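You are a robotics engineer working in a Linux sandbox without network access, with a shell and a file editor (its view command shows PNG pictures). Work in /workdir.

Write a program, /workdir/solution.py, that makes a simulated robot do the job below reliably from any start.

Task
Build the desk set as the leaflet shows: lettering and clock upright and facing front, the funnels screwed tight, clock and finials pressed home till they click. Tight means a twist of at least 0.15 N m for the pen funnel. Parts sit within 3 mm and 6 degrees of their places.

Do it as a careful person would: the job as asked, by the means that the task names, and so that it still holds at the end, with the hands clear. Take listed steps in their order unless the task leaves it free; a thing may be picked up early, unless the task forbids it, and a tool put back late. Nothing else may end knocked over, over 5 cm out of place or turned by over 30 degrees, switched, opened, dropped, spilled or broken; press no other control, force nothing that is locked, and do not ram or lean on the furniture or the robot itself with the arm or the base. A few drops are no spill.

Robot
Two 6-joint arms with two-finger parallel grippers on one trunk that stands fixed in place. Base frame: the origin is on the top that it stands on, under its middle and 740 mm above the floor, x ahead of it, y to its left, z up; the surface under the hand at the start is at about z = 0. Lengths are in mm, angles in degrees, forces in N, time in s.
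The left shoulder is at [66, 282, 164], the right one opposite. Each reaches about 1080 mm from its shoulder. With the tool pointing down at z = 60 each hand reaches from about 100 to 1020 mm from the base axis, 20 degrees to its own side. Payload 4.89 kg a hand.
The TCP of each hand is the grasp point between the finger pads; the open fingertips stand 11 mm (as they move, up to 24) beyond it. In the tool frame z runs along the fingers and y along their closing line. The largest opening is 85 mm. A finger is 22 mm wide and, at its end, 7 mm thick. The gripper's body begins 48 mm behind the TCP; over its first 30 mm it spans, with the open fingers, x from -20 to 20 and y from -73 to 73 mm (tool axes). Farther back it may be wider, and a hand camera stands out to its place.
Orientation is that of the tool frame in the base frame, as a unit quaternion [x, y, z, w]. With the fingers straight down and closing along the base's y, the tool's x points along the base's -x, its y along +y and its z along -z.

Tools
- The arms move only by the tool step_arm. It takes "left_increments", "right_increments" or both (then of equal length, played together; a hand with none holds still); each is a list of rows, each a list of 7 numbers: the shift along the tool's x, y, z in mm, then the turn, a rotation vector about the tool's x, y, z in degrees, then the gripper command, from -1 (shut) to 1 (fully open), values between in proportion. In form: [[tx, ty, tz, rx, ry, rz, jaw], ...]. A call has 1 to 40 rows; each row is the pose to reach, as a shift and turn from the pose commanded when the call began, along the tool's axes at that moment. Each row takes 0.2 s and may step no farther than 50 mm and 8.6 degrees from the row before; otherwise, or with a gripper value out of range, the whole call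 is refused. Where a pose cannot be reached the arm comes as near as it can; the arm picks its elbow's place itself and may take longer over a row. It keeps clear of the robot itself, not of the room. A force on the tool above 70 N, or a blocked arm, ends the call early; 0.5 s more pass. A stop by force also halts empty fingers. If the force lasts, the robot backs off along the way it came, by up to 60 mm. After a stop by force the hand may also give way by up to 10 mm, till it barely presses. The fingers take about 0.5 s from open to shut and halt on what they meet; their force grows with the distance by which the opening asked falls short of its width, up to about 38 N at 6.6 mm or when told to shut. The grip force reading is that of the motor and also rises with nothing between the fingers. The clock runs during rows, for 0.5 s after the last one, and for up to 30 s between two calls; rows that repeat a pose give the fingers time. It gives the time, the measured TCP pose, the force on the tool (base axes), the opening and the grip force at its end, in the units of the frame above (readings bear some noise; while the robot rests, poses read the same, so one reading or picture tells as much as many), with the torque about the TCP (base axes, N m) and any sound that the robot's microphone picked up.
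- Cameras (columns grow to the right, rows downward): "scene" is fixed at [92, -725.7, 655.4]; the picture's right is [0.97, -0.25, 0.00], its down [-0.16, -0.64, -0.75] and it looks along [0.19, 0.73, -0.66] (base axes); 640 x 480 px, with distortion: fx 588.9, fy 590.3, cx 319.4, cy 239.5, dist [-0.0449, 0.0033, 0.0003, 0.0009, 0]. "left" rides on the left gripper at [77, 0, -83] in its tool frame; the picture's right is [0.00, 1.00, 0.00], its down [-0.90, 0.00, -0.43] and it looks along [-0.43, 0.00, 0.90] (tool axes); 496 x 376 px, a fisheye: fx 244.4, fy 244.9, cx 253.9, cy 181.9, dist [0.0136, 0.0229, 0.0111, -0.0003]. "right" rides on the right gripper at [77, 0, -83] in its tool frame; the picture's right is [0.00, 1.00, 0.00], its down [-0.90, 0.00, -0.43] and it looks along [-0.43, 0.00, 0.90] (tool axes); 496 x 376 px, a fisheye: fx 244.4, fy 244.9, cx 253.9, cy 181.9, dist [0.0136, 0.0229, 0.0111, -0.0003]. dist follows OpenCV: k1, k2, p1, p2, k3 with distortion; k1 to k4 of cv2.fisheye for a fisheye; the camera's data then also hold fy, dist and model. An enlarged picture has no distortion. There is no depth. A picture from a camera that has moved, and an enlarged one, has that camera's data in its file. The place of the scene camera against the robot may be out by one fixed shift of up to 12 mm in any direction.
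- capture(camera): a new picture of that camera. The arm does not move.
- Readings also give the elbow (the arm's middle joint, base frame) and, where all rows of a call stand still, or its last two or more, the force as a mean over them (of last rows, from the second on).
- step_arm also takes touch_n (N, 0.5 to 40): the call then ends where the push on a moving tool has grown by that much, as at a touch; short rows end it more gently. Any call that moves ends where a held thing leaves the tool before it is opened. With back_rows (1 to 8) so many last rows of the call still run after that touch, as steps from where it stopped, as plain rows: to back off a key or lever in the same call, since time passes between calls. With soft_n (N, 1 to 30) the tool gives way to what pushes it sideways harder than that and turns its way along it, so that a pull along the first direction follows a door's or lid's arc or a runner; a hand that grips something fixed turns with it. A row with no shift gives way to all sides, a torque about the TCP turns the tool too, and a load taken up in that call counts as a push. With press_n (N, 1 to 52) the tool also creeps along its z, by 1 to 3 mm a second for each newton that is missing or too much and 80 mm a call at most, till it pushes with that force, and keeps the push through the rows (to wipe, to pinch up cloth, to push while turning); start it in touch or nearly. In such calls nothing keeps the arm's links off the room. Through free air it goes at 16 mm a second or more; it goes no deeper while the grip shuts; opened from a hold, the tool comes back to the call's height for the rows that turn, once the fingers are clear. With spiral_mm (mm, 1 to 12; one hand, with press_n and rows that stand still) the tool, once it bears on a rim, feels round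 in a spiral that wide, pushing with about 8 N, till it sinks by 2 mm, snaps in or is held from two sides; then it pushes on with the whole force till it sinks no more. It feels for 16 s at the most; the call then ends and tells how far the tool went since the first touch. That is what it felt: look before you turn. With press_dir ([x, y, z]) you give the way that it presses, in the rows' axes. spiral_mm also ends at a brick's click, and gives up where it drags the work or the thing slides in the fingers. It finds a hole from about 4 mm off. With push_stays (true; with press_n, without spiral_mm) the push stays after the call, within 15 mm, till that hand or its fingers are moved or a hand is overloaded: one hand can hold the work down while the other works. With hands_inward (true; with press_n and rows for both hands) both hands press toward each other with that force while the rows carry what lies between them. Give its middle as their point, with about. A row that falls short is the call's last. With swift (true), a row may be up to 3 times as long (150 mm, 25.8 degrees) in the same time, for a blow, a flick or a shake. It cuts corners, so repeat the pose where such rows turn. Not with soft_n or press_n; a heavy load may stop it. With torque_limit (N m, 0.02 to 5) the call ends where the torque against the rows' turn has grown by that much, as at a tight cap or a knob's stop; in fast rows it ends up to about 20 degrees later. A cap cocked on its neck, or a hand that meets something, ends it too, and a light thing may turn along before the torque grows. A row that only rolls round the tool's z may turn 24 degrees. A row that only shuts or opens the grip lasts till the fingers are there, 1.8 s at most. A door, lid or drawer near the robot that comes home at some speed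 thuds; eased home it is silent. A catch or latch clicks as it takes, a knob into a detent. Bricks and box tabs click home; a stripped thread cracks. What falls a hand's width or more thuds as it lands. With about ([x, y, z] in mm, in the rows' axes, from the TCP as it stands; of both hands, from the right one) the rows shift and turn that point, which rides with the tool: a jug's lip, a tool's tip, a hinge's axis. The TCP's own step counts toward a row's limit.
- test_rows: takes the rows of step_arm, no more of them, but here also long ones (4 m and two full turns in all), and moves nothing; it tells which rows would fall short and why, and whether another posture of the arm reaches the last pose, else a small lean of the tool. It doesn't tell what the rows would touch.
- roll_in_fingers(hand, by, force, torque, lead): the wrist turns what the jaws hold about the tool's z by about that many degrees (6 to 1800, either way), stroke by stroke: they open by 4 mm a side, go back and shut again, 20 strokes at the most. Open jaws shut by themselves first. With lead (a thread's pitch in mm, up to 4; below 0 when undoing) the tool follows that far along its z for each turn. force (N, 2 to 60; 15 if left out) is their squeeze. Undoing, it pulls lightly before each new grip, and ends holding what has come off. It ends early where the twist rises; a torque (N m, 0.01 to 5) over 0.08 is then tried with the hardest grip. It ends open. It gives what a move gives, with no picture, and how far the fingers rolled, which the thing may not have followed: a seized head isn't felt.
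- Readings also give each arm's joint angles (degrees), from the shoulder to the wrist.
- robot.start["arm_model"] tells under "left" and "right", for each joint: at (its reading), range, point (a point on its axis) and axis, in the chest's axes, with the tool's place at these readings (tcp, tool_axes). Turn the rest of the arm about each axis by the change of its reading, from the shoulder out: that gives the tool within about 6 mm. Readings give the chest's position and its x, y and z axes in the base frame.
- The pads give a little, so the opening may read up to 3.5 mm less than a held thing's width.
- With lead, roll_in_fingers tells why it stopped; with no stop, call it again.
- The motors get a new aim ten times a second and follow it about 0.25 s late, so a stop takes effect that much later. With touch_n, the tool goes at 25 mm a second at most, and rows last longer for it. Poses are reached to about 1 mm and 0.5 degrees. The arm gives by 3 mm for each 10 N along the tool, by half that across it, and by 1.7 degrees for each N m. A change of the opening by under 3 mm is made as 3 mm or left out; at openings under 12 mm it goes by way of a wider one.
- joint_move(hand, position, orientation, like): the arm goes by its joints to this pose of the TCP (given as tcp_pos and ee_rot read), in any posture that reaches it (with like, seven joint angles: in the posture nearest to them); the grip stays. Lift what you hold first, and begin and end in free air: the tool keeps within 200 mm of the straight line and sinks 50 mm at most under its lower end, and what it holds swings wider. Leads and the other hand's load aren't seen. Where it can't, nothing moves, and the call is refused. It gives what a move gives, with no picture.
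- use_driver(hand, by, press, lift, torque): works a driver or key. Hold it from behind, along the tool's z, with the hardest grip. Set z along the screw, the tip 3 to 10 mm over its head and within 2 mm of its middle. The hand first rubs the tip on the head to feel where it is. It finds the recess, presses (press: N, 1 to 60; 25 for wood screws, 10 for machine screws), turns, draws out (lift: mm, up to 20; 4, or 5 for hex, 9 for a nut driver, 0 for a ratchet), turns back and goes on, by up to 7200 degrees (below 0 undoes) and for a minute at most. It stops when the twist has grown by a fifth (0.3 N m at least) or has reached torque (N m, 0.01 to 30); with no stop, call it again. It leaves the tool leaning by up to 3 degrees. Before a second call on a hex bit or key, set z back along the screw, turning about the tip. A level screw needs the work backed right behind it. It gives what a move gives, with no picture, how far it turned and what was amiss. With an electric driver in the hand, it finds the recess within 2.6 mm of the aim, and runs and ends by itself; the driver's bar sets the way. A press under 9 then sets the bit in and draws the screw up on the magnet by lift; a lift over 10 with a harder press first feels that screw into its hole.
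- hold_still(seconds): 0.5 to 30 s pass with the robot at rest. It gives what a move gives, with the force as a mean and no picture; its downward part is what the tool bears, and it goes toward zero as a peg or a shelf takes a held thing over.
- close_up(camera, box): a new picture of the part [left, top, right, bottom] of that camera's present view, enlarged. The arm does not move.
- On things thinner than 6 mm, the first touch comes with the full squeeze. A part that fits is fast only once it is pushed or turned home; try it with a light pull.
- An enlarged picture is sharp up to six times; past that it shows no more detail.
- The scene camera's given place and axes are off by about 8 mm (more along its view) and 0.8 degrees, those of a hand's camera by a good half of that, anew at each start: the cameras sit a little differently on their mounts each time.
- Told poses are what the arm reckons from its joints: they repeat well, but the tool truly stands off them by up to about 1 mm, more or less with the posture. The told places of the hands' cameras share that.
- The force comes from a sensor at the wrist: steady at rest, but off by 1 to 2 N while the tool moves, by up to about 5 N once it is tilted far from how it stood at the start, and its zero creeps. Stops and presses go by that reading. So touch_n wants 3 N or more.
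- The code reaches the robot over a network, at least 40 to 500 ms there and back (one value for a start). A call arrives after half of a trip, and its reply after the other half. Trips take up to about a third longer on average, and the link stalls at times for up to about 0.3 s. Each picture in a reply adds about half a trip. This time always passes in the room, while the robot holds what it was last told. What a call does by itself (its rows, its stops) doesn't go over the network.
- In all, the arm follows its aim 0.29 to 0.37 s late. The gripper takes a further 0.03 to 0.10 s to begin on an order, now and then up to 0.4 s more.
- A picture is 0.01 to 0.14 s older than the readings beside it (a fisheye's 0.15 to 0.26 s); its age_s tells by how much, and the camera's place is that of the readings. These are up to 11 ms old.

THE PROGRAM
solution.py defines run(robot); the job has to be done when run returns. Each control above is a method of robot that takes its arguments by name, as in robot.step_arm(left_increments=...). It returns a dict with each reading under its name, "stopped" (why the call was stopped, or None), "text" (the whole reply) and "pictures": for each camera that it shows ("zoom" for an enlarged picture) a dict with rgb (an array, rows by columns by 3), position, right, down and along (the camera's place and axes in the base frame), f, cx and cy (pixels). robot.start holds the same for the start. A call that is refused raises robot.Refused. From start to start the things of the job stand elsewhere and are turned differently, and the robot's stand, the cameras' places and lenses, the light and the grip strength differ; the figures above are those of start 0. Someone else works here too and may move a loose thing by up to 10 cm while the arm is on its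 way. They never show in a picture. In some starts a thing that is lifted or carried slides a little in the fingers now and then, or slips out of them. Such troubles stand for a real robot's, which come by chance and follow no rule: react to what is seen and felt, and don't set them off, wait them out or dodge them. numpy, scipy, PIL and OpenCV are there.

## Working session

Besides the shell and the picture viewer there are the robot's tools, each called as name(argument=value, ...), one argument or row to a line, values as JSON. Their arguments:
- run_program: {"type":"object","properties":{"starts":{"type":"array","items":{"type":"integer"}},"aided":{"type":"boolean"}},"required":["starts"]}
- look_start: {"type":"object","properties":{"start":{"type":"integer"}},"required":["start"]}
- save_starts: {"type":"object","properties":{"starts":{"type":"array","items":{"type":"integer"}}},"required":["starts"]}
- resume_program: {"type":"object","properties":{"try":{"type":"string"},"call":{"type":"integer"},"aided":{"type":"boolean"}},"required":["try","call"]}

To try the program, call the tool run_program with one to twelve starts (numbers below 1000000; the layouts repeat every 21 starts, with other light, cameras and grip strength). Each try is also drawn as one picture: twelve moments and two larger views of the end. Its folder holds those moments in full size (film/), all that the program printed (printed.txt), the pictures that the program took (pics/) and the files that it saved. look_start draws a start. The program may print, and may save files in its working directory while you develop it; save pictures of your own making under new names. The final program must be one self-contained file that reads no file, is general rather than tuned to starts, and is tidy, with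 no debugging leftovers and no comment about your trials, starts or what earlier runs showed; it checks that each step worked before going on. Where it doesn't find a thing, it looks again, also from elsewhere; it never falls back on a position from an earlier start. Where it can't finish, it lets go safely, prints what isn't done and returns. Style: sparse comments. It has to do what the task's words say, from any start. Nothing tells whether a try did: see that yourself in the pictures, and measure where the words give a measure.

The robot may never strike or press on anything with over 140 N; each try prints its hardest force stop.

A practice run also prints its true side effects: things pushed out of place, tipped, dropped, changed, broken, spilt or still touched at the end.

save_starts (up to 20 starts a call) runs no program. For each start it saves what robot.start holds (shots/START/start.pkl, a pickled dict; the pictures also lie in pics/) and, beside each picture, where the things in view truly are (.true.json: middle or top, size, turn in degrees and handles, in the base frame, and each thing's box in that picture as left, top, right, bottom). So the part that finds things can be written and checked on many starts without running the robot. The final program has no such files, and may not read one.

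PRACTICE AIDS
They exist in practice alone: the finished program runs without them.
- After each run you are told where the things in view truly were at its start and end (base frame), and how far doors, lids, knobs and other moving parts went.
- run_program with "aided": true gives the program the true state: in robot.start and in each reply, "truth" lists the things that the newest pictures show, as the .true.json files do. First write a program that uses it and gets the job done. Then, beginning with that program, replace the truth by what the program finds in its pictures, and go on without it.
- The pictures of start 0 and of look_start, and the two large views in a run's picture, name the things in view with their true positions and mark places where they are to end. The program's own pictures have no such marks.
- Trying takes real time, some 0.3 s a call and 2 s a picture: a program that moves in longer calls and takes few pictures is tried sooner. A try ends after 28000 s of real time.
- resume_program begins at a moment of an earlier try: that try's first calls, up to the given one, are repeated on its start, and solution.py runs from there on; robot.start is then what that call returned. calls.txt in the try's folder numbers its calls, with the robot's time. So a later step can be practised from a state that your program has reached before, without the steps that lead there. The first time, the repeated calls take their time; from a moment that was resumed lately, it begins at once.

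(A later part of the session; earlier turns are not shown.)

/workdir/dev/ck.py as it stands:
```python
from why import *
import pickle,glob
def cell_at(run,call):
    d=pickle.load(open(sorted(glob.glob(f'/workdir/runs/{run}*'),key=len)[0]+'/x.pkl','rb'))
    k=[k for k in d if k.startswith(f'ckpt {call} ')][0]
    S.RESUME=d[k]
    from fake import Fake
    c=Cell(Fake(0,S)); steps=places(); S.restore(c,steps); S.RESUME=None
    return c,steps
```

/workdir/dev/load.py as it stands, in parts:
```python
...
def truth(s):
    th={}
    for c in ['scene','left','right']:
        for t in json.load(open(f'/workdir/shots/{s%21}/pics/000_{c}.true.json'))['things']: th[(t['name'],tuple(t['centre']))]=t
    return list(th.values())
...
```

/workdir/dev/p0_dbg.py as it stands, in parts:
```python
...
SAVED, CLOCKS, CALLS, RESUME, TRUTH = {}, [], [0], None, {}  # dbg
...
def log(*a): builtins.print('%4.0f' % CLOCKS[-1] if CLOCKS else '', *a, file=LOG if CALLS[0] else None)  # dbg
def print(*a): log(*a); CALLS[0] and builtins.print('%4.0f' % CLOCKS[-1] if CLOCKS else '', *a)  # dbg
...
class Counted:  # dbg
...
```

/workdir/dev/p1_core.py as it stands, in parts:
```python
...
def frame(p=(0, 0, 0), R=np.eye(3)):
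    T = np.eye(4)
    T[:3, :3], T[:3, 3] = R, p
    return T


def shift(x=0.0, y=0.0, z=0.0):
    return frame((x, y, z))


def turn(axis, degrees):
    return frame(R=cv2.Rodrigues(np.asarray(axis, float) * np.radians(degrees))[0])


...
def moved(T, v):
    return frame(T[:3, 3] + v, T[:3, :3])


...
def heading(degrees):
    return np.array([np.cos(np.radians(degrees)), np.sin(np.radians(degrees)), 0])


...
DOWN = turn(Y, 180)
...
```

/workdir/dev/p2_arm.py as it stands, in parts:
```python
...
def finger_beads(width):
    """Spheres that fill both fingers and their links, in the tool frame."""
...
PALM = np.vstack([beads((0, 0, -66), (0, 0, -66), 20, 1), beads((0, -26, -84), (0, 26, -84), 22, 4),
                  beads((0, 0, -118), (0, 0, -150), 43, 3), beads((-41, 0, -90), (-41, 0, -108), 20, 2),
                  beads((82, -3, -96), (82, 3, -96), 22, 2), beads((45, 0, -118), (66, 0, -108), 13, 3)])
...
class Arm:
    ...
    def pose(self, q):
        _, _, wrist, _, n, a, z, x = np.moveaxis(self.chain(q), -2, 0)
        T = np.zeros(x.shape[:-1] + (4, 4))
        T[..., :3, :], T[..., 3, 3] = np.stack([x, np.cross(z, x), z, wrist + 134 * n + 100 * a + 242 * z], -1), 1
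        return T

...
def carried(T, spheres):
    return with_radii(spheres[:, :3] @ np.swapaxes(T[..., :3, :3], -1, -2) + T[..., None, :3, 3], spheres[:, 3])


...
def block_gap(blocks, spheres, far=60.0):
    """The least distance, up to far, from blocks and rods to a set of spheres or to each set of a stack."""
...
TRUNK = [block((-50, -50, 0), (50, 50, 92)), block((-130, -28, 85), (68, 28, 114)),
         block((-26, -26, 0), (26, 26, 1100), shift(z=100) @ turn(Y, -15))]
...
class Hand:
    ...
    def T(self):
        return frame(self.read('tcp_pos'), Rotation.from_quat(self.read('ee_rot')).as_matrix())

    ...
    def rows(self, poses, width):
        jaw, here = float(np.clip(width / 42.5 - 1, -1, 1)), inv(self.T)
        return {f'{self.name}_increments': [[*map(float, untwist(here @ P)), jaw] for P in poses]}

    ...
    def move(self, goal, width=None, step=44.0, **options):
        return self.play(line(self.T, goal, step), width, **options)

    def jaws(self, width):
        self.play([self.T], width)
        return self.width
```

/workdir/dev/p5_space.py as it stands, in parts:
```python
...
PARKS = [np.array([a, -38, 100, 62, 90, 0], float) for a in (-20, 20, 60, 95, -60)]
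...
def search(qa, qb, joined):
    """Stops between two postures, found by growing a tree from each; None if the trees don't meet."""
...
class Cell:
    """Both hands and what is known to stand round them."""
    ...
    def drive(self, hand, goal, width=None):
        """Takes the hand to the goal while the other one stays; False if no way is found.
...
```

View /tmp/o.png

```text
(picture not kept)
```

```bash
cd /workdir; cat dev/p4_tfind.py
```

```text
# ---------------------------------------------------------------- finding things

CELL, MARGIN = 4.0, 50
PLAN = np.stack(np.meshgrid(np.arange(-56, 700, CELL), np.arange(-720, 720, CELL), [0.0], indexing='ij'), -1)[:, :, 0]
LEVEL = (8, 8, 1, 0.3, 0.3, 6)
WIDE = (14, 10, 7, 5, 3, 2, 1.5)


def from_above(views, layer, z):
    """The mean over all views of one of their layers, laid out on the plan at height z."""
    total, seen = np.zeros((2,) + PLAN.shape[:2], np.float32)
    for view in views:
        uv = np.float32(view.project(PLAN + z * Z))
        weight = cv2.remap(np.float32(view.fingers == 0), uv, None, cv2.INTER_NEAREST)
        total += weight * cv2.remap(np.float32(layer(view)), uv, None, cv2.INTER_LINEAR)
        seen += weight
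    return total / np.maximum(seen, 1)


def oblongs(plan, half_x, half_y, count):
    """The places and turns at which the plan holds an oblong of this size, best first."""
    steps = np.arange(-36, 37) * CELL
    around = np.stack(np.meshgrid(steps, steps, [0.0], indexing='ij'), -1)[:, :, 0]
    scores = []
    for yaw in range(0, 180, 5):
        out = (np.abs(apply(turn(Z, -yaw), around)[..., :2]) - (half_x, half_y)).max(-1)
        inside, border = out < 0, (out > 2) & (out < 16)
        scores.append(cv2.filter2D(plan, -1, np.float32(inside / inside.sum() - border / border.sum()), borderType=cv2.BORDER_CONSTANT))
    yaws, best, found = 5 * np.argmax(scores, 0), np.max(scores, 0) / 255, []
    for _ in range(count):
        at = np.unravel_index(best.argmax(), best.shape)
        found.append((float(best[at]), upright(PLAN[at], yaws[at])))
        best[(np.abs(apply(inv(found[-1][1]), PLAN)[..., :2]) < (half_x + 45, half_y + 45)).all(-1)] = -1
    return found


def best_views(views, point, count):
    def worth(view):
        return view.scale(point) * unit(view.camera[:3, 3] - point)[2] * (0.2 + view.shows(point, 60))

    return sorted([v for v in views if v.shows(point, 8)], key=worth)[-count:]


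def agreement(thing, views, scenes=None):
    """The mean cover in the views that show the thing, without the worst third."""
    scores = [cover(v, thing, thing.T, scenes and scenes[v]) for v in best_views(views, thing.middle, 6)]
    scores = sorted(s for s in scores if s is not None)
    return float(np.mean(scores[len(scores) // 3:])) * (1 if len(scores) > 1 or len(views) < 2 else 0.75) if scores else 0.0


def laid_on(thing, views, spread=LEVEL, reaches=WIDE, others=()):
    """Fits the thing to survey views; returns the share of its edges that were found."""
    chosen = best_views(views, thing.middle, 4)
    if not chosen:
        return 0.0
    thing.T, share = fit(thing, chosen, spread, others, reaches, loose=1.0)
    if thing.kind.fixture:
        thing.T = upright(thing.T[:3, 3] * [1, 1, 0], yaw_of(thing.T))
    return share


def find_base(views, known):
    """The base's pose; a base that is known already is not taken to have been turned round."""
    score, T = oblongs(from_above(views, lambda v: v.mask(GREEN), 18), 120, 58, 1)[0]
    if score < (0.15 if known else 0.3):
        return None
    ways = [Thing(BASE, T @ turn(Z, a)) for a in (0, 180)]
    if known:
        ways = [max(ways, key=lambda way: way.T[:3, 0] @ known.T[:3, 0]), Thing(BASE, known.T)]
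    shares = [laid_on(base, views) for base in ways]
    marks = [fit(Thing(SOCKETS, b.T), best_views(views, b.middle, 4), LEVEL, reaches=(6, 4, 3, 2, 1), loose=3)[1] for b in ways]
    return ways[int(np.argmax(np.add(marks, shares)))].T


def find_leaflet(views, base):
    plan = from_above(views, lambda v: v.mask(GREEN), 42)
    plan[(np.abs(apply(inv(base.T), PLAN)[..., :2]) < (150, 90)).all(-1)] = 0
    best = 0.35, None
    for _, T in oblongs(plan, 69, 17, 3):
        T = T @ turn(Z, 180 * (T[:3, 1] @ T[:3, 3] < 0))
        leaflet = Thing(LEAFLET, T @ frame(-LEAFLET.middle * [1, 1, 0]))
        best = max(best, (laid_on(leaflet, views) * min(1, 2 * agreement(leaflet, views)), leaflet), key=lambda b: b[0])
    return best[1]


def rack_load(rack, views):
    """The parts that stand in the rack's holes, each with its score."""
    homes = [(PILLAR, (x, -75, 22)) for x in (-28, 28)] + [(PEN, (x, 75, 6)) for x in (-28, 28)]
    load = [Thing(kind, rack.T @ frame(at), RACK_TOP, rack) for kind, at in homes]
    for thing in load:
        lean = 3 if thing.kind is PEN else 0.3
        laid_on(thing, views, (5, 5, 0.3, lean, lean, 0.3), WIDE[1:])
    return [(agreement(thing, views), thing) for thing in load]


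def find_stands(views, known):
    """The rack with its load, the board and the neighbours' racks: all are slate blocks of much the same size."""
    def as_before(kind, T):
        return sum(t.T[:3, 0] @ T[:3, 0] for t in known if t.kind is kind and np.linalg.norm((t.T - T)[:3, 3]) < 115)

    racks, boards, found = [], [], []
    for score, T in oblongs(from_above(views, lambda v: v.mask(SLATE), 24), 55, 100, 6):
        if score > 0.27 and np.linalg.norm(T[:3, 3]) > 90:
            rack, board = Thing(RACK, T), Thing(BOARD, T)
            laid_on(rack, views)
            boards.append((laid_on(board, views) * score + abs(as_before(BOARD, T)) / 2, T, board))
            for way in (Thing(RACK, rack.T @ turn(Z, a)) for a in (0, 180)):
                load = rack_load(way, views)
                parts = [Thing(SIGN, way.T @ shift(z=24), RACK_TOP, way)] + [thing for seen, thing in load if seen > 0.3]
                racks.append((np.mean([seen for seen, _ in load]) + as_before(RACK, way.T) / 2, T, way, *parts))
    for options in racks, boards:
        worth, T, *things = max(options, key=lambda option: option[0], default=(0, None))
        if worth > 0.3:
            found += things
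            boards[:] = [option for option in boards if option[1] is not T]
    return found + [Thing(NEXT_DOOR, shift(*T[:2, 3]) @ np.diag([1, np.sign(T[1, 3]), 1, 1])) for _, T, _ in boards]


def support(things, point):
    """The height of what lies under a point, and the fixture that it belongs to."""
    for thing in things:
        if thing.kind in (BASE, RACK, BOARD):
            T, half = thing.blocks()[0]
            if np.all(np.abs(apply(inv(T), point)[:2]) < half[:2] + 2):
                return 2 * half[2], thing
    return 0.0, None


def guesses_at(kind, view, uv, things):
    """Ways in which a thing of this kind may rest so that its middle shows at this pixel."""
    for level in (0.0, BOARD_TOP, TOP, RACK_TOP):
        for rest in kind.rests:
            middle = view.on_level(uv, level + apply(rest, kind.middle)[2])
            if any(support(things, middle + reach * heading(a))[0] == level for reach, a in ((0, 0), *zip([18] * 4, (0, 90, 180, 270)))):
                spun = kind.round and abs(rest[2, 2]) > 0.99
                for yaw in (0,) if spun else range(0, 180 if kind is CASE else 360, 20 if kind.radius < 30 else 12):
                    yield upright(np.r_[middle[:2], level], yaw) @ rest


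def centred(view, like, thing, T, scene):
    """Slides the pose level to where it covers its colour best; returns the cover and the pose."""
    found = stencil(view, thing, T, scene)
    if found is None:
        return 0.0, T
    middle = apply(T, thing.kind.middle)
    reach = int(min(min(thing.kind.radius, 20) * 0.6 * view.scale(middle), MARGIN))
    window = tuple(slice(side.start + MARGIN - reach, side.stop + MARGIN + reach) for side in found[0])
    _, score, _, best = cv2.minMaxLoc(cv2.matchTemplate(like[window], found[1], cv2.TM_CCORR))
    return score, moved(T, view.on_level(view.project(middle) + best - reach, middle[2]) - middle)


def barred(things, point):
    """Whether no part of the set can be at this point."""
    blocks = [b for t in things if t.kind in (LEAFLET, NEXT_DOOR) for b in t.blocks()] + TRUNK
    inside = np.all((point > PLAN[0, 0] - 10)[:2] & (point < PLAN[-1, -1])[:2])
    behind = any(abs(x) < 235 and y > -98 for x, y, _ in (apply(inv(t.T), point) for t in things if t.kind is LEAFLET))
    return behind or not inside or block_gap(blocks, np.r_[point, 0.0][None]) < 2


def candidates(kind, views, things):
    """Things of this kind that the views may show besides the known ones, each with its score."""
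    sockets = [Thing(SOCKETS, t.T) for t in things if t.kind is BASE]
    scenes = {view: backdrop(view, None, things + sockets) for view in views}
    likes = {view: view.mask(kind.colours[0]) * (scenes[view][1] == 0) for view in views}
    size = np.prod(np.sort(kind.high - kind.low)[1:])
    patches = []
    for view in views:
        like = cv2.morphologyEx(np.uint8(likes[view] > 110), cv2.MORPH_CLOSE, np.ones((3, 3)))
        _, _, stats, centres = cv2.connectedComponentsWithStats(like)
        for (*_, area), uv in zip(stats[1:], centres[1:]):
            point, steep = view.on_level(uv, 15), -view.rays(uv)[2]
            if steep > 0.5 and 0.08 < area / view.scale(point) ** 2 / size < 3 and not barred(things, point):
                patches.append((steep * view.scale(point) * (0.3 + view.shows(point, 30)), view, uv))
    found, probe = [], Thing(kind, np.eye(4))
    for _, view, uv in sorted(patches, key=lambda p: -p[0]):
        if sum(np.linalg.norm(view.project(t.middle) - uv) < 0.4 * kind.radius * view.scale(t.middle) for _, t in found) > 2:
            continue
        like = np.pad(np.float32(likes[view]), MARGIN)
        tried = sorted((centred(view, like, probe, T, scenes[view]) for T in guesses_at(kind, view, uv, things)), key=lambda g: -g[0])
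        scored = [(agreement(t, views, scenes), t) for t in (Thing(kind, T) for score, T in tried[:8] if score > 0.3)]
        for score, thing in sorted(scored, key=lambda s: -s[0])[:2]:
            if score > 0.2:
                flat = np.abs(thing.T[2, :3]).max() > 0.9999
                share = laid_on(thing, views, (4, 4, 1, 1, 1, 10) if flat else (4, 4, 3, 8, 8, 10), (4, 3, 2, 1.5, 1), things)
                found.append((agreement(thing, views, scenes) * (0.5 + 0.5 * share), thing))
    return found


def doubts(thing, mirages):
    """How often a closer look has not found such a thing there."""
    return sum(old.kind is thing.kind and np.linalg.norm(old.middle - thing.middle) < 15 for old in mirages)


def find_parts(wanted, views, things, mirages):
    """Finds as many of the wanted kinds (a list, with repeats) as the views show; finds that proved false rank last."""
    wanted, found = list(wanted), []
    scored = [c for kind in dict.fromkeys(wanted) for c in candidates(kind, views, things)]
    for score, thing in sorted(scored, key=lambda c: doubts(c[1], mirages) - c[0]):
        taken = block_gap([b for t in found for b in t.blocks()], np.r_[thing.middle, 0.0][None]) < 3
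        if score > 0.3 + 0.15 * doubts(thing, mirages) and thing.kind in wanted and not taken and not barred(things, thing.middle):
            thing.seat = support(things, thing.middle)[1]
            wanted.remove(thing.kind)
            found.append(thing)
    return found


def settle(thing, things):
    """Sets a pose that is nearly a plain rest exactly so; of a lying round thing it turns the x axis upward."""
    kind, middle = thing.kind, thing.middle
    R = thing.T[:3, :3]
    if kind.round and abs(R[2, 2]) < 0.95:
        y = unit(np.cross(R[:, 2], Z))
        R = np.c_[np.cross(y, R[:, 2]), y, R[:, 2]]
    thing.T = frame(middle - R @ kind.middle, R)
    level = support(things, middle)[0]
    for rest, twin in itertools.product(kind.rests[:3 if kind is CASE else 2], kind.twins):
        up = R @ (rest @ twin)[2, :3]
        height = level + apply(rest, kind.middle)[2]
        if angle_between(up, Z) < 5 and abs(middle[2] - height) < 2.5:
            R = turn(unit(np.cross(up, Z)), angle_between(up, Z))[:3, :3] @ R
            thing.T = frame(np.r_[middle[:2], height] - R @ kind.middle, R)
            return True
    return False


def orient_board(things):
    """The board's short pegs are at the finials' end."""
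    for board in [t for t in things if t.kind is BOARD]:
        ends = [apply(inv(board.T), t.middle)[1] * (1 if t.kind is FUNNEL else -1) for t in things
                if t.kind in (FINIAL, FUNNEL) and support(things, t.middle)[1] is board]
        board.T = board.T @ turn(Z, 180 * (sum(ends) < 0))
```

```bash
cd /workdir; cat dev/why.py; cat > /tmp/a1.py <<'E'
from ck import *
c,steps=cell_at('039_start7',416)
L,R=c.hands
for q in ([60.7, 47.0, 81.2, 132.1, 47.8, -84.3],[63.9, 46.0, 78.0, 128.2, 60.3, -81.4]):
    q=np.array(q); T=L.arm.pose(q); print(T[:3,3],T[:3,2],T[:3,0])
    links=L.arm.links(q); palm=carried(T,PALM); fin=carried(T,finger_beads(48))
    for p in PARKS:
        o=R.arm.links(p)
        def g(a,b): 
            d=np.linalg.norm(a[:,None,:3]-b[:,:3],axis=2)-a[:,3:]-b[:,3]; return '%.0f'%d.min(),tuple(int(i) for i in np.unravel_index(d.argmin(),d.shape))
        print(p[0],'links',g(links,o),'palm',g(palm,o),'fingers',g(fin,o),'trunk',block_gap(TRUNK,links[6:]))
E
./py /tmp/a1.py; grep -n -i "park\|^.*rosette" runs/039_start7/calls.txt | head; sed -n 420,440p runs/039_start7/calls.txt | cut -c1-200
```

```text
from tplan2 import *
def why(c,h,T,w,skip):
    q=h.arm.joints(T)
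    if np.isnan(q[0]):
        keep=S.JOINT_RANGE.copy(); S.JOINT_RANGE[:]=[[-999,999]]*6; q=h.arm.joints(T); S.JOINT_RANGE[:]=keep
        return 'range '+' '.join(f'q{i+1}={q[i]:.0f}' for i in range(6) if not keep[i,0]<=q[i]<=keep[i,1])
    L=h.arm.links(q); G={'fing':(carried(T,finger_beads(w)),.4),'palm':(carried(T,PALM),6),'link':(L[15:],6)}
    o=[(block_gap(b,s)-m,g+'/'+n) for n,b in [('table',[TABLE])]+[(t.kind.name[:6],t.blocks()) for t in c.things if t not in skip] for g,(s,m) in G.items()]
    grip=np.vstack([G['palm'][0],G['fing'][0][G['fing'][0][:,3]>5]])
    o+=[(block_gap(TRUNK,grip)-TRUNK_GAP,'grip/trunk'),(block_gap(TRUNK,L[6:])-TRUNK_GAP,'link/trunk'),(gap_between(np.vstack([grip,L[WRIST]]),L[UPPER])-BODY_GAP,'/upper'),(gap_between(grip,L[FORE])-BODY_GAP,'/fore')]
    o+=[(max(gap_between(np.vstack([grip,L[6:]]),x) for x in c.space(h).others)-ARM_GAP,'/otherarm')]
    return ' '.join(f'{n}{g:.1f}' for g,n in sorted(o)[:2] if g<0) or 'ok'
def whytake(c,t,grips,spare=9):
    print('==',t.kind.name,t.middle.round(1),'axis',t.T[:3,2].round(2))
    for g in grips:
        T=t.T@g.tool
        if T[2,2]<-.3: print('  tilt %.0f cam%s'%(angle_between(-T[:3,2],Z),'up' if T[2,0]>0 else 'dn'),*['| '+why(c,h,T,g.width+spare,[t]) for h in c.hands])
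 [ 159.04 -362.48   39.38] [-0.56 -0.37 -0.74] [ 0.62  0.41 -0.67]
 -20.0 links ('29', (51, 8)) palm ('14', (8, 7)) fingers ('16', (104, 8)) trunk 60.0
 20.0 links ('106', (51, 5)) palm ('63', (8, 3)) fingers ('20', (87, 0)) trunk 60.0
 60.0 links ('112', (51, 3)) palm ('63', (8, 3)) fingers ('20', (87, 0)) trunk 60.0
 95.0 links ('112', (51, 3)) palm ('63', (8, 3)) fingers ('20', (87, 0)) trunk 60.0
 -60.0 links ('-44', (51, 8)) palm ('-65', (9, 8)) fingers ('-10', (47, 8)) trunk 60.0
 [ 160.11 -361.48   37.71] [-0.42 -0.28 -0.87] [ 0.72  0.48 -0.5 ]
 -20.0 links ('13', (51, 8)) palm ('2', (8, 6)) fingers ('7', (104, 8)) trunk 60.0
 20.0 links ('81', (51, 5)) palm ('43', (8, 3)) fingers ('23', (87, 0)) trunk 60.0
 60.0 links ('86', (51, 4)) palm ('43', (8, 3)) fingers ('23', (87, 0)) trunk 60.0
 95.0 links ('86', (51, 4)) palm ('43', (8, 3)) fingers ('23', (87, 0)) trunk 60.0
 -60.0 links ('-69', (51, 8)) palm ('-76', (6, 8)) fingers ('-15', (47, 8)) trunk 60.0
420 981.6 s step_arm
421 987.2 s step_arm
422 990.8 s step_arm
423 991.2 s close_up
424 996.6 s step_arm
425 997.0 s close_up
426 997.6 s test_rows
427 1005.9 s step_arm
428 1011.9 s step_arm
429 1015.7 s step_arm
430 1016.0 s close_up
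431 1022.4 s step_arm
432 1028.0 s step_arm
433 1031.6 s step_arm
434 1031.9 s close_up
435 1036.3 s step_arm
436 1036.7 s close_up
437 1037.2 s test_rows
438 1045.4 s step_arm
439 1051.6 s step_arm
440 1051.9 s close_up
```

```bash
cd /workdir; grep -h "balk" runs/0*/log.txt runs/0*/printed.txt | cut -c1-230 | sort -u | head -50
```

```text
  71     balk left [-9.0, -49.0, 150.3, 101.0, 90.1, -8.9] [14.6, 6.6, 96.8, 103.4, 90.0, 14.6] 45.2 85.3 gap 414.6 (np.int64(8), np.int64(8)) trunk 60.0
 230     balk right [73.4, 31.0, 109.9, 103.2, 153.3, 65.6] [27.1, 12.0, 116.9, 116.3, 68.0, 59.0] 44.8 0.0 gap 43.6 (np.int64(47), np.int64(8)) trunk 25.1
 475     balk left [71.3, 43.7, 72.7, 116.3, 89.6, -17.8] [95.1, -38.0, 100.1, 62.1, 90.1, 0.0] 32.5 10.8 gap 35.6 (np.int64(84), np.int64(2)) trunk 44.2
 642     balk left [33.2, -25.5, 158.8, 141.7, 67.0, 112.4] [60.3, -37.7, 99.8, 61.8, 90.1, 0.6] 15.1 10.8 gap 322.4 (np.int64(63), np.int64(67)) trunk 60.0
 729     balk left [60.6, 47.3, 82.2, 134.5, 47.9, -82.4] [59.6, -38.1, 100.1, 61.8, 89.7, -0.2] 31.9 84.7 gap 21.8 (np.int64(71), np.int64(0)) trunk 60.0
 740     balk right [72.5, 53.1, 60.9, 44.5, 109.9, -7.4] [94.5, -37.9, 99.8, 61.8, 89.6, -0.4] 14.7 85.1 gap 13.3 (np.int64(47), np.int64(4)) trunk 17.1
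 740     balks right [75.4, 54.2, 59.6, 44.1, 107.0, -6.3] row 4 (row 4: the arm would meet the other arm; short by 39.0 mm and 0.0 degrees)
 748     balk right [74.9, 53.3, 70.0, 53.7, 107.7, -6.5] [94.5, -37.9, 99.8, 61.8, 89.6, -0.4] 30.7 85.1 gap 10.4 (np.int64(47), np.int64(3)) trunk 3.5
 748     balks right [75.0, 53.8, 68.7, 52.9, 107.6, -6.5] row 2 (row 2: the arm would meet the other arm; short by 5.0 mm and 0.0 degrees)
 772     balk right [2.0, -10.4, 152.3, 103.6, 109.7, 157.0] [-20.2, -37.9, 100.1, 62.0, 89.9, -0.1] 31.9 47.6 gap 358.2 (np.int64(21), np.int64(21)) trunk 60.0
 814     balk left [60.5, 47.8, 80.3, 131.0, 47.5, -85.9] [59.9, -38.1, 100.1, 62.1, 89.9, 0.1] 31.9 48.1 gap 21.7 (np.int64(71), np.int64(0)) trunk 60.0
 862     balk right [1.2, -10.5, 152.2, 103.2, 109.4, 157.5] [-19.6, -37.6, 99.7, 62.0, 90.1, 0.2] 31.9 48.1 gap 359.9 (np.int64(21), np.int64(21)) trunk 60.0
 911     balk left [60.6, 48.1, 79.0, 128.4, 47.7, -87.9] [60.4, -37.8, 100.0, 62.2, 90.3, 0.6] 31.9 48.1 gap 20.6 (np.int64(71), np.int64(0)) trunk 60.0
 937     balk left [74.5, 36.6, 82.6, 119.0, 89.9, -85.6] [95.1, -37.7, 99.9, 61.9, 89.9, 0.2] 32.0 85.2 gap 39.8 (np.int64(61), np.int64(4)) trunk 60.0
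 937     balks left [74.5, 36.9, 83.1, 120.0, 90.0, -87.9] row 3 (row 3: the arm would meet the robot's body; short by 4.0 mm and 2.0 degrees)
 962     balk right [-0.6, -10.7, 152.2, 102.8, 108.8, 157.7] [-19.6, -37.8, 99.8, 61.8, 90.1, 0.4] 31.9 48.1 gap 358.3 (np.int64(21), np.int64(21)) trunk 60.0
 997     balks left [60.7, 47.0, 81.2, 132.1, 47.8, -84.3] row 4, 5, 6 (row 4: the arm would meet the robot's body; short by 7.0 mm and 0.0 degrees; 
1016     balk right [-0.2, -11.0, 152.3, 102.8, 108.8, 158.0] [-19.6, -37.8, 99.8, 61.7, 90.1, 0.4] 31.9 48.1 gap 358.0 (np.int64(21), np.int64(21)) trunk 60.0
1036     balks left [63.9, 46.0, 78.0, 128.2, 60.3, -81.4] row 2, 3, 4 (row 2: the arm would meet the robot's body; short by 11.0 mm and 0.0 degrees;
1083     balk left [64.2, 48.5, 73.4, 122.2, 59.8, -89.0] [19.7, -37.8, 99.8, 61.7, 89.8, -0.4] 31.9 84.7 gap 15.1 (np.int64(71), np.int64(0)) trunk 60.0
1086     balk left [64.2, 48.5, 73.4, 122.2, 59.8, -89.0] [19.7, -37.8, 99.8, 61.7, 89.8, -0.4] 48.1 84.7 gap 18.0 (np.int64(71), np.int64(0)) trunk 60.0
1088     balk left [64.2, 48.5, 73.4, 122.2, 59.8, -89.0] [19.7, -37.8, 99.8, 61.7, 89.8, -0.4] 48.1 84.7 gap 18.0 (np.int64(71), np.int64(0)) trunk 60.0
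```

```bash
cd /workdir; cat > /tmp/a2.py <<'E'
from load import *
for s in range(20):
    o=[]
    for t in truth(s):
        c=np.array(t['centre'])
        d=min(np.hypot(c[0]-60,c[1]-y) for y in (420,-420)); d0=np.hypot(*c[:2])
        if (d<175 or d0<150) and not any(w in t['name'] for w in('barrel','refill')): o.append('%s %d,%d d%d o%d'%(t['name'][:14],c[0],c[1],d,d0))
    print(s,o)
E
./py /tmp/a2.py; cat dev/resume.sh dev/build.sh dev/brief.sh; ls dev
```

```text
 0 []
 1 ['clock insert 115,2 d421 o115']
 2 []
 3 ['marble base 135,-31 d396 o138']
 4 []
 5 ['brass rosette 81,-107 d313 o134', 'ball finial 170,-328 d143 o369', 'ball finial 171,-383 d117 o419', 'clock insert 182,301 d170 o351']
 6 ['clock insert 139,-38 d390 o144']
 7 ['brass rosette 153,-367 d107 o397']
 8 ['brass rosette 166,-310 d152 o351']
 9 ['brass rosette 128,-51 d375 o137']
 10 []
 11 []
 12 ['brass rosette 132,-289 d149 o317']
 13 []
 14 ['brass rosette 156,-301 d152 o339']
 15 []
 16 []
 17 ['clock insert 123,38 d387 o128']
 18 ['brass rosette 135,-290 d150 o319']
 19 ['ball finial 199,-315 d174 o372']
#!/bin/bash
# resume.sh RUN CALL [experiment file]: builds solution.py with that checkpoint's state
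cd /workdir; dev/build.sh $3 $4
python3 - "$1" "$2" <<'PY'
import sys,pickle,glob,base64,zlib
D=pickle.load(open(glob.glob(f'/workdir/runs/{sys.argv[1]}*')[0]+'/x.pkl','rb'))
k=[k for k in D if k.startswith(f'ckpt {sys.argv[2]} ')][-1]
open('/workdir/solution.py','a').write(f"\nimport zlib  # dbg\nRESUME = pickle.loads(zlib.decompress(base64.b64decode({base64.b64encode(zlib.compress(pickle.dumps(D[k])))!r})))  # dbg\n")
print(k)
PY
#!/bin/bash
# -f: final build without the debugging lines
cd /workdir/dev
if [ "$1" = "-f" ]; then cat p[1-9]_*.py | grep -v '# dbg$' > ../solution.py; else cat p[0-9]_*.py "$@" > ../solution.py; fi
python3 -c "import ast;ast.parse(open('/workdir/solution.py').read())"
#!/bin/bash
grep -E "Trying|Not done|is built|Traceback|Error| cost |roll |not taken|missing \['|could not|heard|dip " /workdir/runs/$1/log.txt -h | cut -c1-${2:-150} | uniq
an4.py
an5.py
brief.sh
build.sh
ck.py
dims.py
ed.py
fake.py
load.py
mont.py
ov.py
p0_dbg.py
p1_core.py
p2_arm.py
p3_view.py
p4_kinds.py
p4_sight.py
p4_tfind.py
p5_space.py
p6_plan.py
p7_work.py
p8_dbg.py
resume.sh
show.py
tclock.py
tfind.py
tplan.py
tplan2.py
tplan3.py
why.py
x1.py
x2.py
x3.py
x4.py
x5.py
x6.py
x7.py
x8.py
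x9.py
x_a.py
x_sign.py
xlib.py
xlib2.py
```

```bash
cd /workdir; cat > dev/x_b.py <<'E'
def _run(robot):
    robot = Counted(robot)
    cell = Cell(robot); L, R = cell.hands
    for hand in cell.hands: hand.move(moved(hand.T, Z * max(0, 340 - hand.T[2, 3])))
    out = []
    for park in (2, 3, 1):
        cell.drive(R, R.arm.pose(PARKS[park]))
        cell.drive(L, shift(330, -200, 300) @ DOWN)
        for width in (48, 32) if park == 2 else (48,):
            L.jaws(width)
            for az in (30, 70) if park == 2 and width == 48 else (30,):
                for tilt in (0, 15, 30, 42, 55, 65):
                    for z in (30, 60, 100) if width == 48 and az == 30 else (30,):
                        def P(d): return frame(np.r_[60, -420, z] + d * heading(az)) @ turn(Z, az) @ turn(Y, tilt) @ DOWN
                        ds = np.arange(190, 80, -3.0)
                        poses = [P(250)] + [P(d) for d in ds]
                        r = robot.test_rows(**L.rows(poses, width))
                        w = next((v for k, v in r.items() if 'fall short' in k), None)
                        k = int(re.search(r'\d+', w)[0]) - 1 if w else None
                        log(park, width, az, tilt, z, k and ds[k - 1], w and w[w.index('('):][:80])
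                        if k: out.append((R.q, width, poses[k], poses[k - 1], w))
    SAVED['out'] = out
E
dev/build.sh dev/x_b.py
```

```text
cat: dev/x_b.py: No such file or directory
```

run_program(
  starts=[7],
  aided=true,
)

```text
start 7: the program ran to its end; ended at 1288 s after 617 calls; force stops 0; side effects: none; picture: runs/040_start7/film.png
truly, at the start (base frame, mm): marble base middle [227.0, -90.0, 20.0], turned -90.0 degrees; brass rosette middle [115.0, -100.0, 5.0], turned 110.0 degrees; desk pen middle [255.0, 218.0, 81.0], turned -68.0 degrees; slotted pillar middle [115.0, 164.0, 51.0], turned -68.0 degrees; brass rosette middle [153.0, -367.0, 5.0], turned -88.0 degrees; desk pen middle [277.0, 168.0, 81.0], turned -68.0 degrees; slotted pillar middle [136.0, 112.0, 51.0], turned -158.0 degrees; engraved sign middle [195.0, 166.0, 41.0], turned -68.0 degrees; clock case middle [385.0, -118.0, 11.0], turned 26.0 degrees; pen funnel middle [370.0, -282.0, 42.0], turned -87.0 degrees; ball finial middle [231.0, -291.0, 25.0], turned -87.0 degrees; pen funnel middle [374.0, -338.0, 42.0], turned -87.0 degrees; ball finial middle [226.0, -363.0, 19.0], turned -172.0 degrees; clock insert middle [370.0, 26.0, 9.0], turned 120.0 degrees; pen barrel middle [349.0, -519.0, 49.0], turned -90.0 degrees; pen refill middle [350.0, -572.0, 55.0], turned -90.0 degrees
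truly, at the end (base frame, mm): marble base middle [227.0, -90.0, 20.0], turned -90.0 degrees; brass rosette middle [245.0, -1.0, 27.0], turned 123.0 degrees; desk pen middle [255.0, 218.0, 81.0], turned -68.0 degrees; slotted pillar middle [193.0, -136.0, 39.0], turned 91.0 degrees; brass rosette middle [153.0, -367.0, 5.0], turned -88.0 degrees; desk pen middle [277.0, 168.0, 81.0], turned -68.0 degrees; slotted pillar middle [193.0, -44.0, 39.0], turned -90.0 degrees; engraved sign middle [193.0, -90.0, 43.0], turned -90.0 degrees; clock case middle [253.0, -91.0, 56.0], turned -90.0 degrees; pen funnel middle [370.0, -282.0, 42.0], turned -87.0 degrees; ball finial middle [193.0, -44.0, 75.0], turned -82.0 degrees; pen funnel middle [374.0, -338.0, 42.0], turned -87.0 degrees; ball finial middle [193.0, -136.0, 75.0], turned 38.0 degrees; clock insert middle [241.0, -91.0, 72.0], turned -90.0 degrees; pen barrel middle [269.0, -519.0, 49.0], turned -90.0 degrees; pen barrel middle [309.0, -519.0, 49.0], turned -90.0 degrees
 171 Trying again: the clock case slid in the fingers.
 731 Trying again: the left arm can't take the rosette that way.
 769 Trying again: the left arm can't take the rosette that way.
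 786 Trying again: the rosette is not where it was.
 869 Trying again: the rosette is not where it was.
 938 Trying again: the rosette is not where it was.
1008 Trying again: the rosette is not where it was.
1141 Trying again: no rosette is to be seen.
1283 Trying again: no rosette is to be seen.
1288 Not done: rosette, funnel, funnel, pen, pen.
```

```bash
cd /workdir; dev/build.sh x_b.py && tail -5 solution.py
```

```text
                        w = next((v for k, v in r.items() if 'fall short' in k), None)
                        k = int(re.search(r'\d+', w)[0]) - 1 if w else None
                        log(park, width, az, tilt, z, k and ds[k - 1], w and w[w.index('('):][:80])
                        if k: out.append((R.q, width, poses[k], poses[k - 1], w))
    SAVED['out'] = out
```

run_program(
  starts=[7],
  aided=true,
)

```text
start 7: the program ran to its end; ended at 48 s after 78 calls; force stops 0; side effects: none; picture: runs/041_start7/film.png
truly, at the start (base frame, mm): marble base middle [227.0, -90.0, 20.0], turned -90.0 degrees; brass rosette middle [115.0, -100.0, 5.0], turned 110.0 degrees; desk pen middle [255.0, 218.0, 81.0], turned -68.0 degrees; slotted pillar middle [115.0, 164.0, 51.0], turned -68.0 degrees; brass rosette middle [153.0, -367.0, 5.0], turned -88.0 degrees; desk pen middle [277.0, 168.0, 81.0], turned -68.0 degrees; slotted pillar middle [136.0, 112.0, 51.0], turned -158.0 degrees; engraved sign middle [195.0, 166.0, 41.0], turned -68.0 degrees; clock case middle [385.0, -118.0, 11.0], turned 26.0 degrees; pen funnel middle [370.0, -282.0, 42.0], turned -87.0 degrees; ball finial middle [231.0, -291.0, 25.0], turned -87.0 degrees; pen funnel middle [374.0, -338.0, 42.0], turned -87.0 degrees; ball finial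 middle [226.0, -363.0, 19.0], turned -172.0 degrees; clock insert middle [370.0, 26.0, 9.0], turned 120.0 degrees; pen barrel middle [349.0, -519.0, 49.0], turned -90.0 degrees; pen refill middle [350.0, -572.0, 55.0], turned -90.0 degrees
truly, at the end (base frame, mm): marble base middle [227.0, -90.0, 20.0], turned -90.0 degrees; brass rosette middle [115.0, -100.0, 5.0], turned 110.0 degrees; desk pen middle [255.0, 218.0, 81.0], turned -68.0 degrees; slotted pillar middle [115.0, 164.0, 51.0], turned -68.0 degrees; brass rosette middle [153.0, -367.0, 5.0], turned -88.0 degrees; desk pen middle [277.0, 168.0, 81.0], turned -68.0 degrees; slotted pillar middle [136.0, 112.0, 51.0], turned -158.0 degrees; engraved sign middle [195.0, 166.0, 41.0], turned -68.0 degrees; clock case middle [385.0, -118.0, 11.0], turned 26.0 degrees; pen funnel middle [370.0, -282.0, 42.0], turned -87.0 degrees; ball finial middle [231.0, -291.0, 25.0], turned -87.0 degrees; pen funnel middle [374.0, -338.0, 42.0], turned -87.0 degrees; ball finial middle [226.0, -363.0, 19.0], turned -172.0 degrees; clock insert middle [370.0, 26.0, 9.0], turned 120.0 degrees; trim board middle [302.0, -315.0, 11.0], turned -87.0 degrees; desk set leaflet middle [560.0, -67.0, 133.0], turned -91.0 degrees
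```

```bash
cd /workdir; cat runs/041_start7/log.txt | grep -v reply | cut -c1-130
```

```text
  11 2 48 30 0 30 172.0 (row 8: the arm would meet the other arm; short by 5.0 mm and 0.0 degrees; no cl
  11 2 48 30 0 60 172.0 (row 8: the arm would meet the other arm; short by 5.0 mm and 0.0 degrees; no cl
  11 2 48 30 0 100 160.0 (row 12: the arm would meet the other arm; short by 5.0 mm and 0.0 degrees; no c
  11 2 48 30 15 30 142.0 (row 18: the arm would meet the other arm; short by 6.0 mm and 0.0 degrees; no c
  11 2 48 30 15 60 139.0 (row 19: the arm would meet the other arm; short by 3.0 mm and 0.0 degrees; no c
  11 2 48 30 15 100 127.0 (row 23: the arm would meet the other arm; short by 4.0 mm and 0.0 degrees; no c
  11 2 48 30 30 30 109.0 (row 29: the arm would meet the other arm; short by 6.0 mm and 0.0 degrees; no c
  11 2 48 30 30 60 115.0 (row 27: the arm would meet the robot's body; short by 5.0 mm and 0.0 degrees; n
  11 2 48 30 30 100 94.0 (row 34: the arm would meet the other arm; short by 6.0 mm and 0.0 degrees; no c
  11 2 48 30 42 30 106.0 (row 30: the arm would meet the robot's body; short by 5.0 mm and 0.0 degrees; n
  11 2 48 30 42 60 118.0 (row 26: the arm would meet the robot's body; short by 4.0 mm and 0.0 degrees; n
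  11 2 48 30 42 100 97.0 (row 33: the arm would meet the robot's body; short by 6.0 mm and 0.0 degrees; n
  11 2 48 30 55 30 109.0 (row 29: the arm would meet the robot's body; short by 5.0 mm and 0.0 degrees; n
  11 2 48 30 55 60 118.0 (row 26: the arm would meet the robot's body; short by 5.0 mm and 0.0 degrees; n
  11 2 48 30 55 100 None None
  11 2 48 30 65 30 115.0 (row 27: the arm would meet the robot's body; short by 4.0 mm and 0.0 degrees; n
  11 2 48 30 65 60 118.0 (row 26: the arm would meet the robot's body; short by 5.0 mm and 0.0 degrees; n
  11 2 48 30 65 100 82.0 (row 38: the arm would meet the other arm; short by 3.0 mm and 0.0 degrees; no c
  11 2 48 70 0 30 175.0 (row 7: the arm would meet the other arm; short by 5.0 mm and 0.0 degrees; no cl
  11 2 48 70 15 30 145.0 (row 17: the arm would meet the other arm; short by 6.0 mm and 0.0 degrees; no c
  11 2 48 70 30 30 112.0 (row 28: the arm would meet the other arm; short by 6.0 mm and 0.0 degrees; no c
  11 2 48 70 42 30 106.0 (row 30: the arm would meet the robot's body; short by 6.0 mm and 0.0 degrees; n
  11 2 48 70 55 30 109.0 (row 29: the arm would meet the robot's body; short by 6.0 mm and 0.0 degrees; n
  11 2 48 70 65 30 115.0 (row 27: the arm would meet the robot's body; short by 6.0 mm and 0.0 degrees; n
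  21 2 32 30 0 30 172.0 (row 8: the arm would meet the other arm; short by 5.0 mm and 0.0 degrees; no cl
  21 2 32 30 15 30 142.0 (row 18: the arm would meet the other arm; short by 6.0 mm and 0.0 degrees; no c
  21 2 32 30 30 30 109.0 (row 29: the arm would meet the other arm; short by 6.0 mm and 0.0 degrees; no c
  21 2 32 30 42 30 106.0 (row 30: the arm would meet the robot's body; short by 5.0 mm and 0.0 degrees; n
  21 2 32 30 55 30 109.0 (row 29: the arm would meet the robot's body; short by 5.0 mm and 0.0 degrees; n
  21 2 32 30 65 30 115.0 (row 27: the arm would meet the robot's body; short by 5.0 mm and 0.0 degrees; n
  29 3 48 30 0 30 169.0 (row 9: the arm would meet the other arm; short by 5.0 mm and 0.0 degrees; no cl
  29 3 48 30 0 60 169.0 (row 9: the arm would meet the other arm; short by 5.0 mm and 0.0 degrees; no cl
  29 3 48 30 0 100 154.0 (row 14: the arm would meet the other arm; short by 5.0 mm and 0.0 degrees; no c
  29 3 48 30 15 30 139.0 (row 19: the arm would meet the other arm; short by 6.0 mm and 0.0 degrees; no c
  29 3 48 30 15 60 136.0 (row 20: the arm would meet the other arm; short by 4.0 mm and 0.0 degrees; no c
  29 3 48 30 15 100 121.0 (row 25: the arm would meet the other arm; short by 4.0 mm and 0.0 degrees; no c
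  29 3 48 30 30 30 106.0 (row 30: the arm would meet the other arm; short by 6.0 mm and 0.0 degrees; no c
  29 3 48 30 30 60 115.0 (row 27: the arm would meet the robot's body; short by 4.0 mm and 0.0 degrees; n
  29 3 48 30 30 100 94.0 (row 34: the arm would meet the robot's body; short by 5.0 mm and 0.0 degrees; n
  29 3 48 30 42 30 106.0 (row 30: the arm would meet the robot's body; short by 4.0 mm and 0.0 degrees; n
  29 3 48 30 42 60 118.0 (row 26: the arm would meet the robot's body; short by 3.0 mm and 0.0 degrees; n
  29 3 48 30 42 100 97.0 (row 33: the arm would meet the robot's body; short by 6.0 mm and 0.0 degrees; n
  29 3 48 30 55 30 109.0 (row 29: the arm would meet the robot's body; short by 5.0 mm and 0.0 degrees; n
  29 3 48 30 55 60 118.0 (row 26: the arm would meet the robot's body; short by 5.0 mm and 0.0 degrees; n
  29 3 48 30 55 100 None None
  29 3 48 30 65 30 115.0 (row 27: the arm would meet the robot's body; short by 4.0 mm and 0.0 degrees; n
  29 3 48 30 65 60 118.0 (row 26: the arm would meet the robot's body; short by 5.0 mm and 0.0 degrees; n
  29 3 48 30 65 100 None None
  42 1 48 30 0 30 175.0 (row 7: the arm would meet the other arm; short by 5.0 mm and 0.0 degrees; no cl
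  42 1 48 30 0 60 178.0 (row 6: the arm would meet the other arm; short by 4.0 mm and 0.0 degrees; no cl
  42 1 48 30 0 100 172.0 (row 8: the arm would meet the other arm; short by 5.0 mm and 0.0 degrees; no cl
  42 1 48 30 15 30 148.0 (row 16: the arm would meet the other arm; short by 3.0 mm and 0.0 degrees; no c
  42 1 48 30 15 60 145.0 (row 17: the arm would meet the other arm; short by 6.0 mm and 0.0 degrees; no c
  42 1 48 30 15 100 139.0 (row 19: the arm would meet the other arm; short by 5.0 mm and 0.0 degrees; no c
  42 1 48 30 30 30 112.0 (row 28: the arm would meet the other arm; short by 6.0 mm and 0.0 degrees; no c
  42 1 48 30 30 60 115.0 (row 27: the arm would meet the other arm; short by 5.0 mm and 0.0 degrees; no c
  42 1 48 30 30 100 106.0 (row 30: the arm would meet the other arm; short by 4.0 mm and 0.0 degrees; no c
  42 1 48 30 42 30 106.0 (row 30: the arm would meet the robot's body; short by 6.0 mm and 0.0 degrees; n
  42 1 48 30 42 60 118.0 (row 26: the arm would meet the robot's body; short by 4.0 mm and 0.0 degrees; n
  42 1 48 30 42 100 None None
  42 1 48 30 55 30 112.0 (row 28: the arm would meet the robot's body; short by 3.0 mm and 0.0 degrees; n
  42 1 48 30 55 60 118.0 (row 26: the arm would meet the robot's body; short by 6.0 mm and 0.0 degrees; n
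  42 1 48 30 55 100 82.0 (row 38: the arm would meet the other arm; short by 5.0 mm and 0.0 degrees; no c
  42 1 48 30 65 30 118.0 (row 26: the arm would meet the robot's body; short by 3.0 mm and 0.0 degrees; n
  42 1 48 30 65 60 118.0 (row 26: the arm would meet the robot's body; short by 6.0 mm and 0.0 degrees; n
  42 1 48 30 65 100 85.0 (row 37: the arm would meet the other arm; short by 5.0 mm and 0.0 degrees; no c
```

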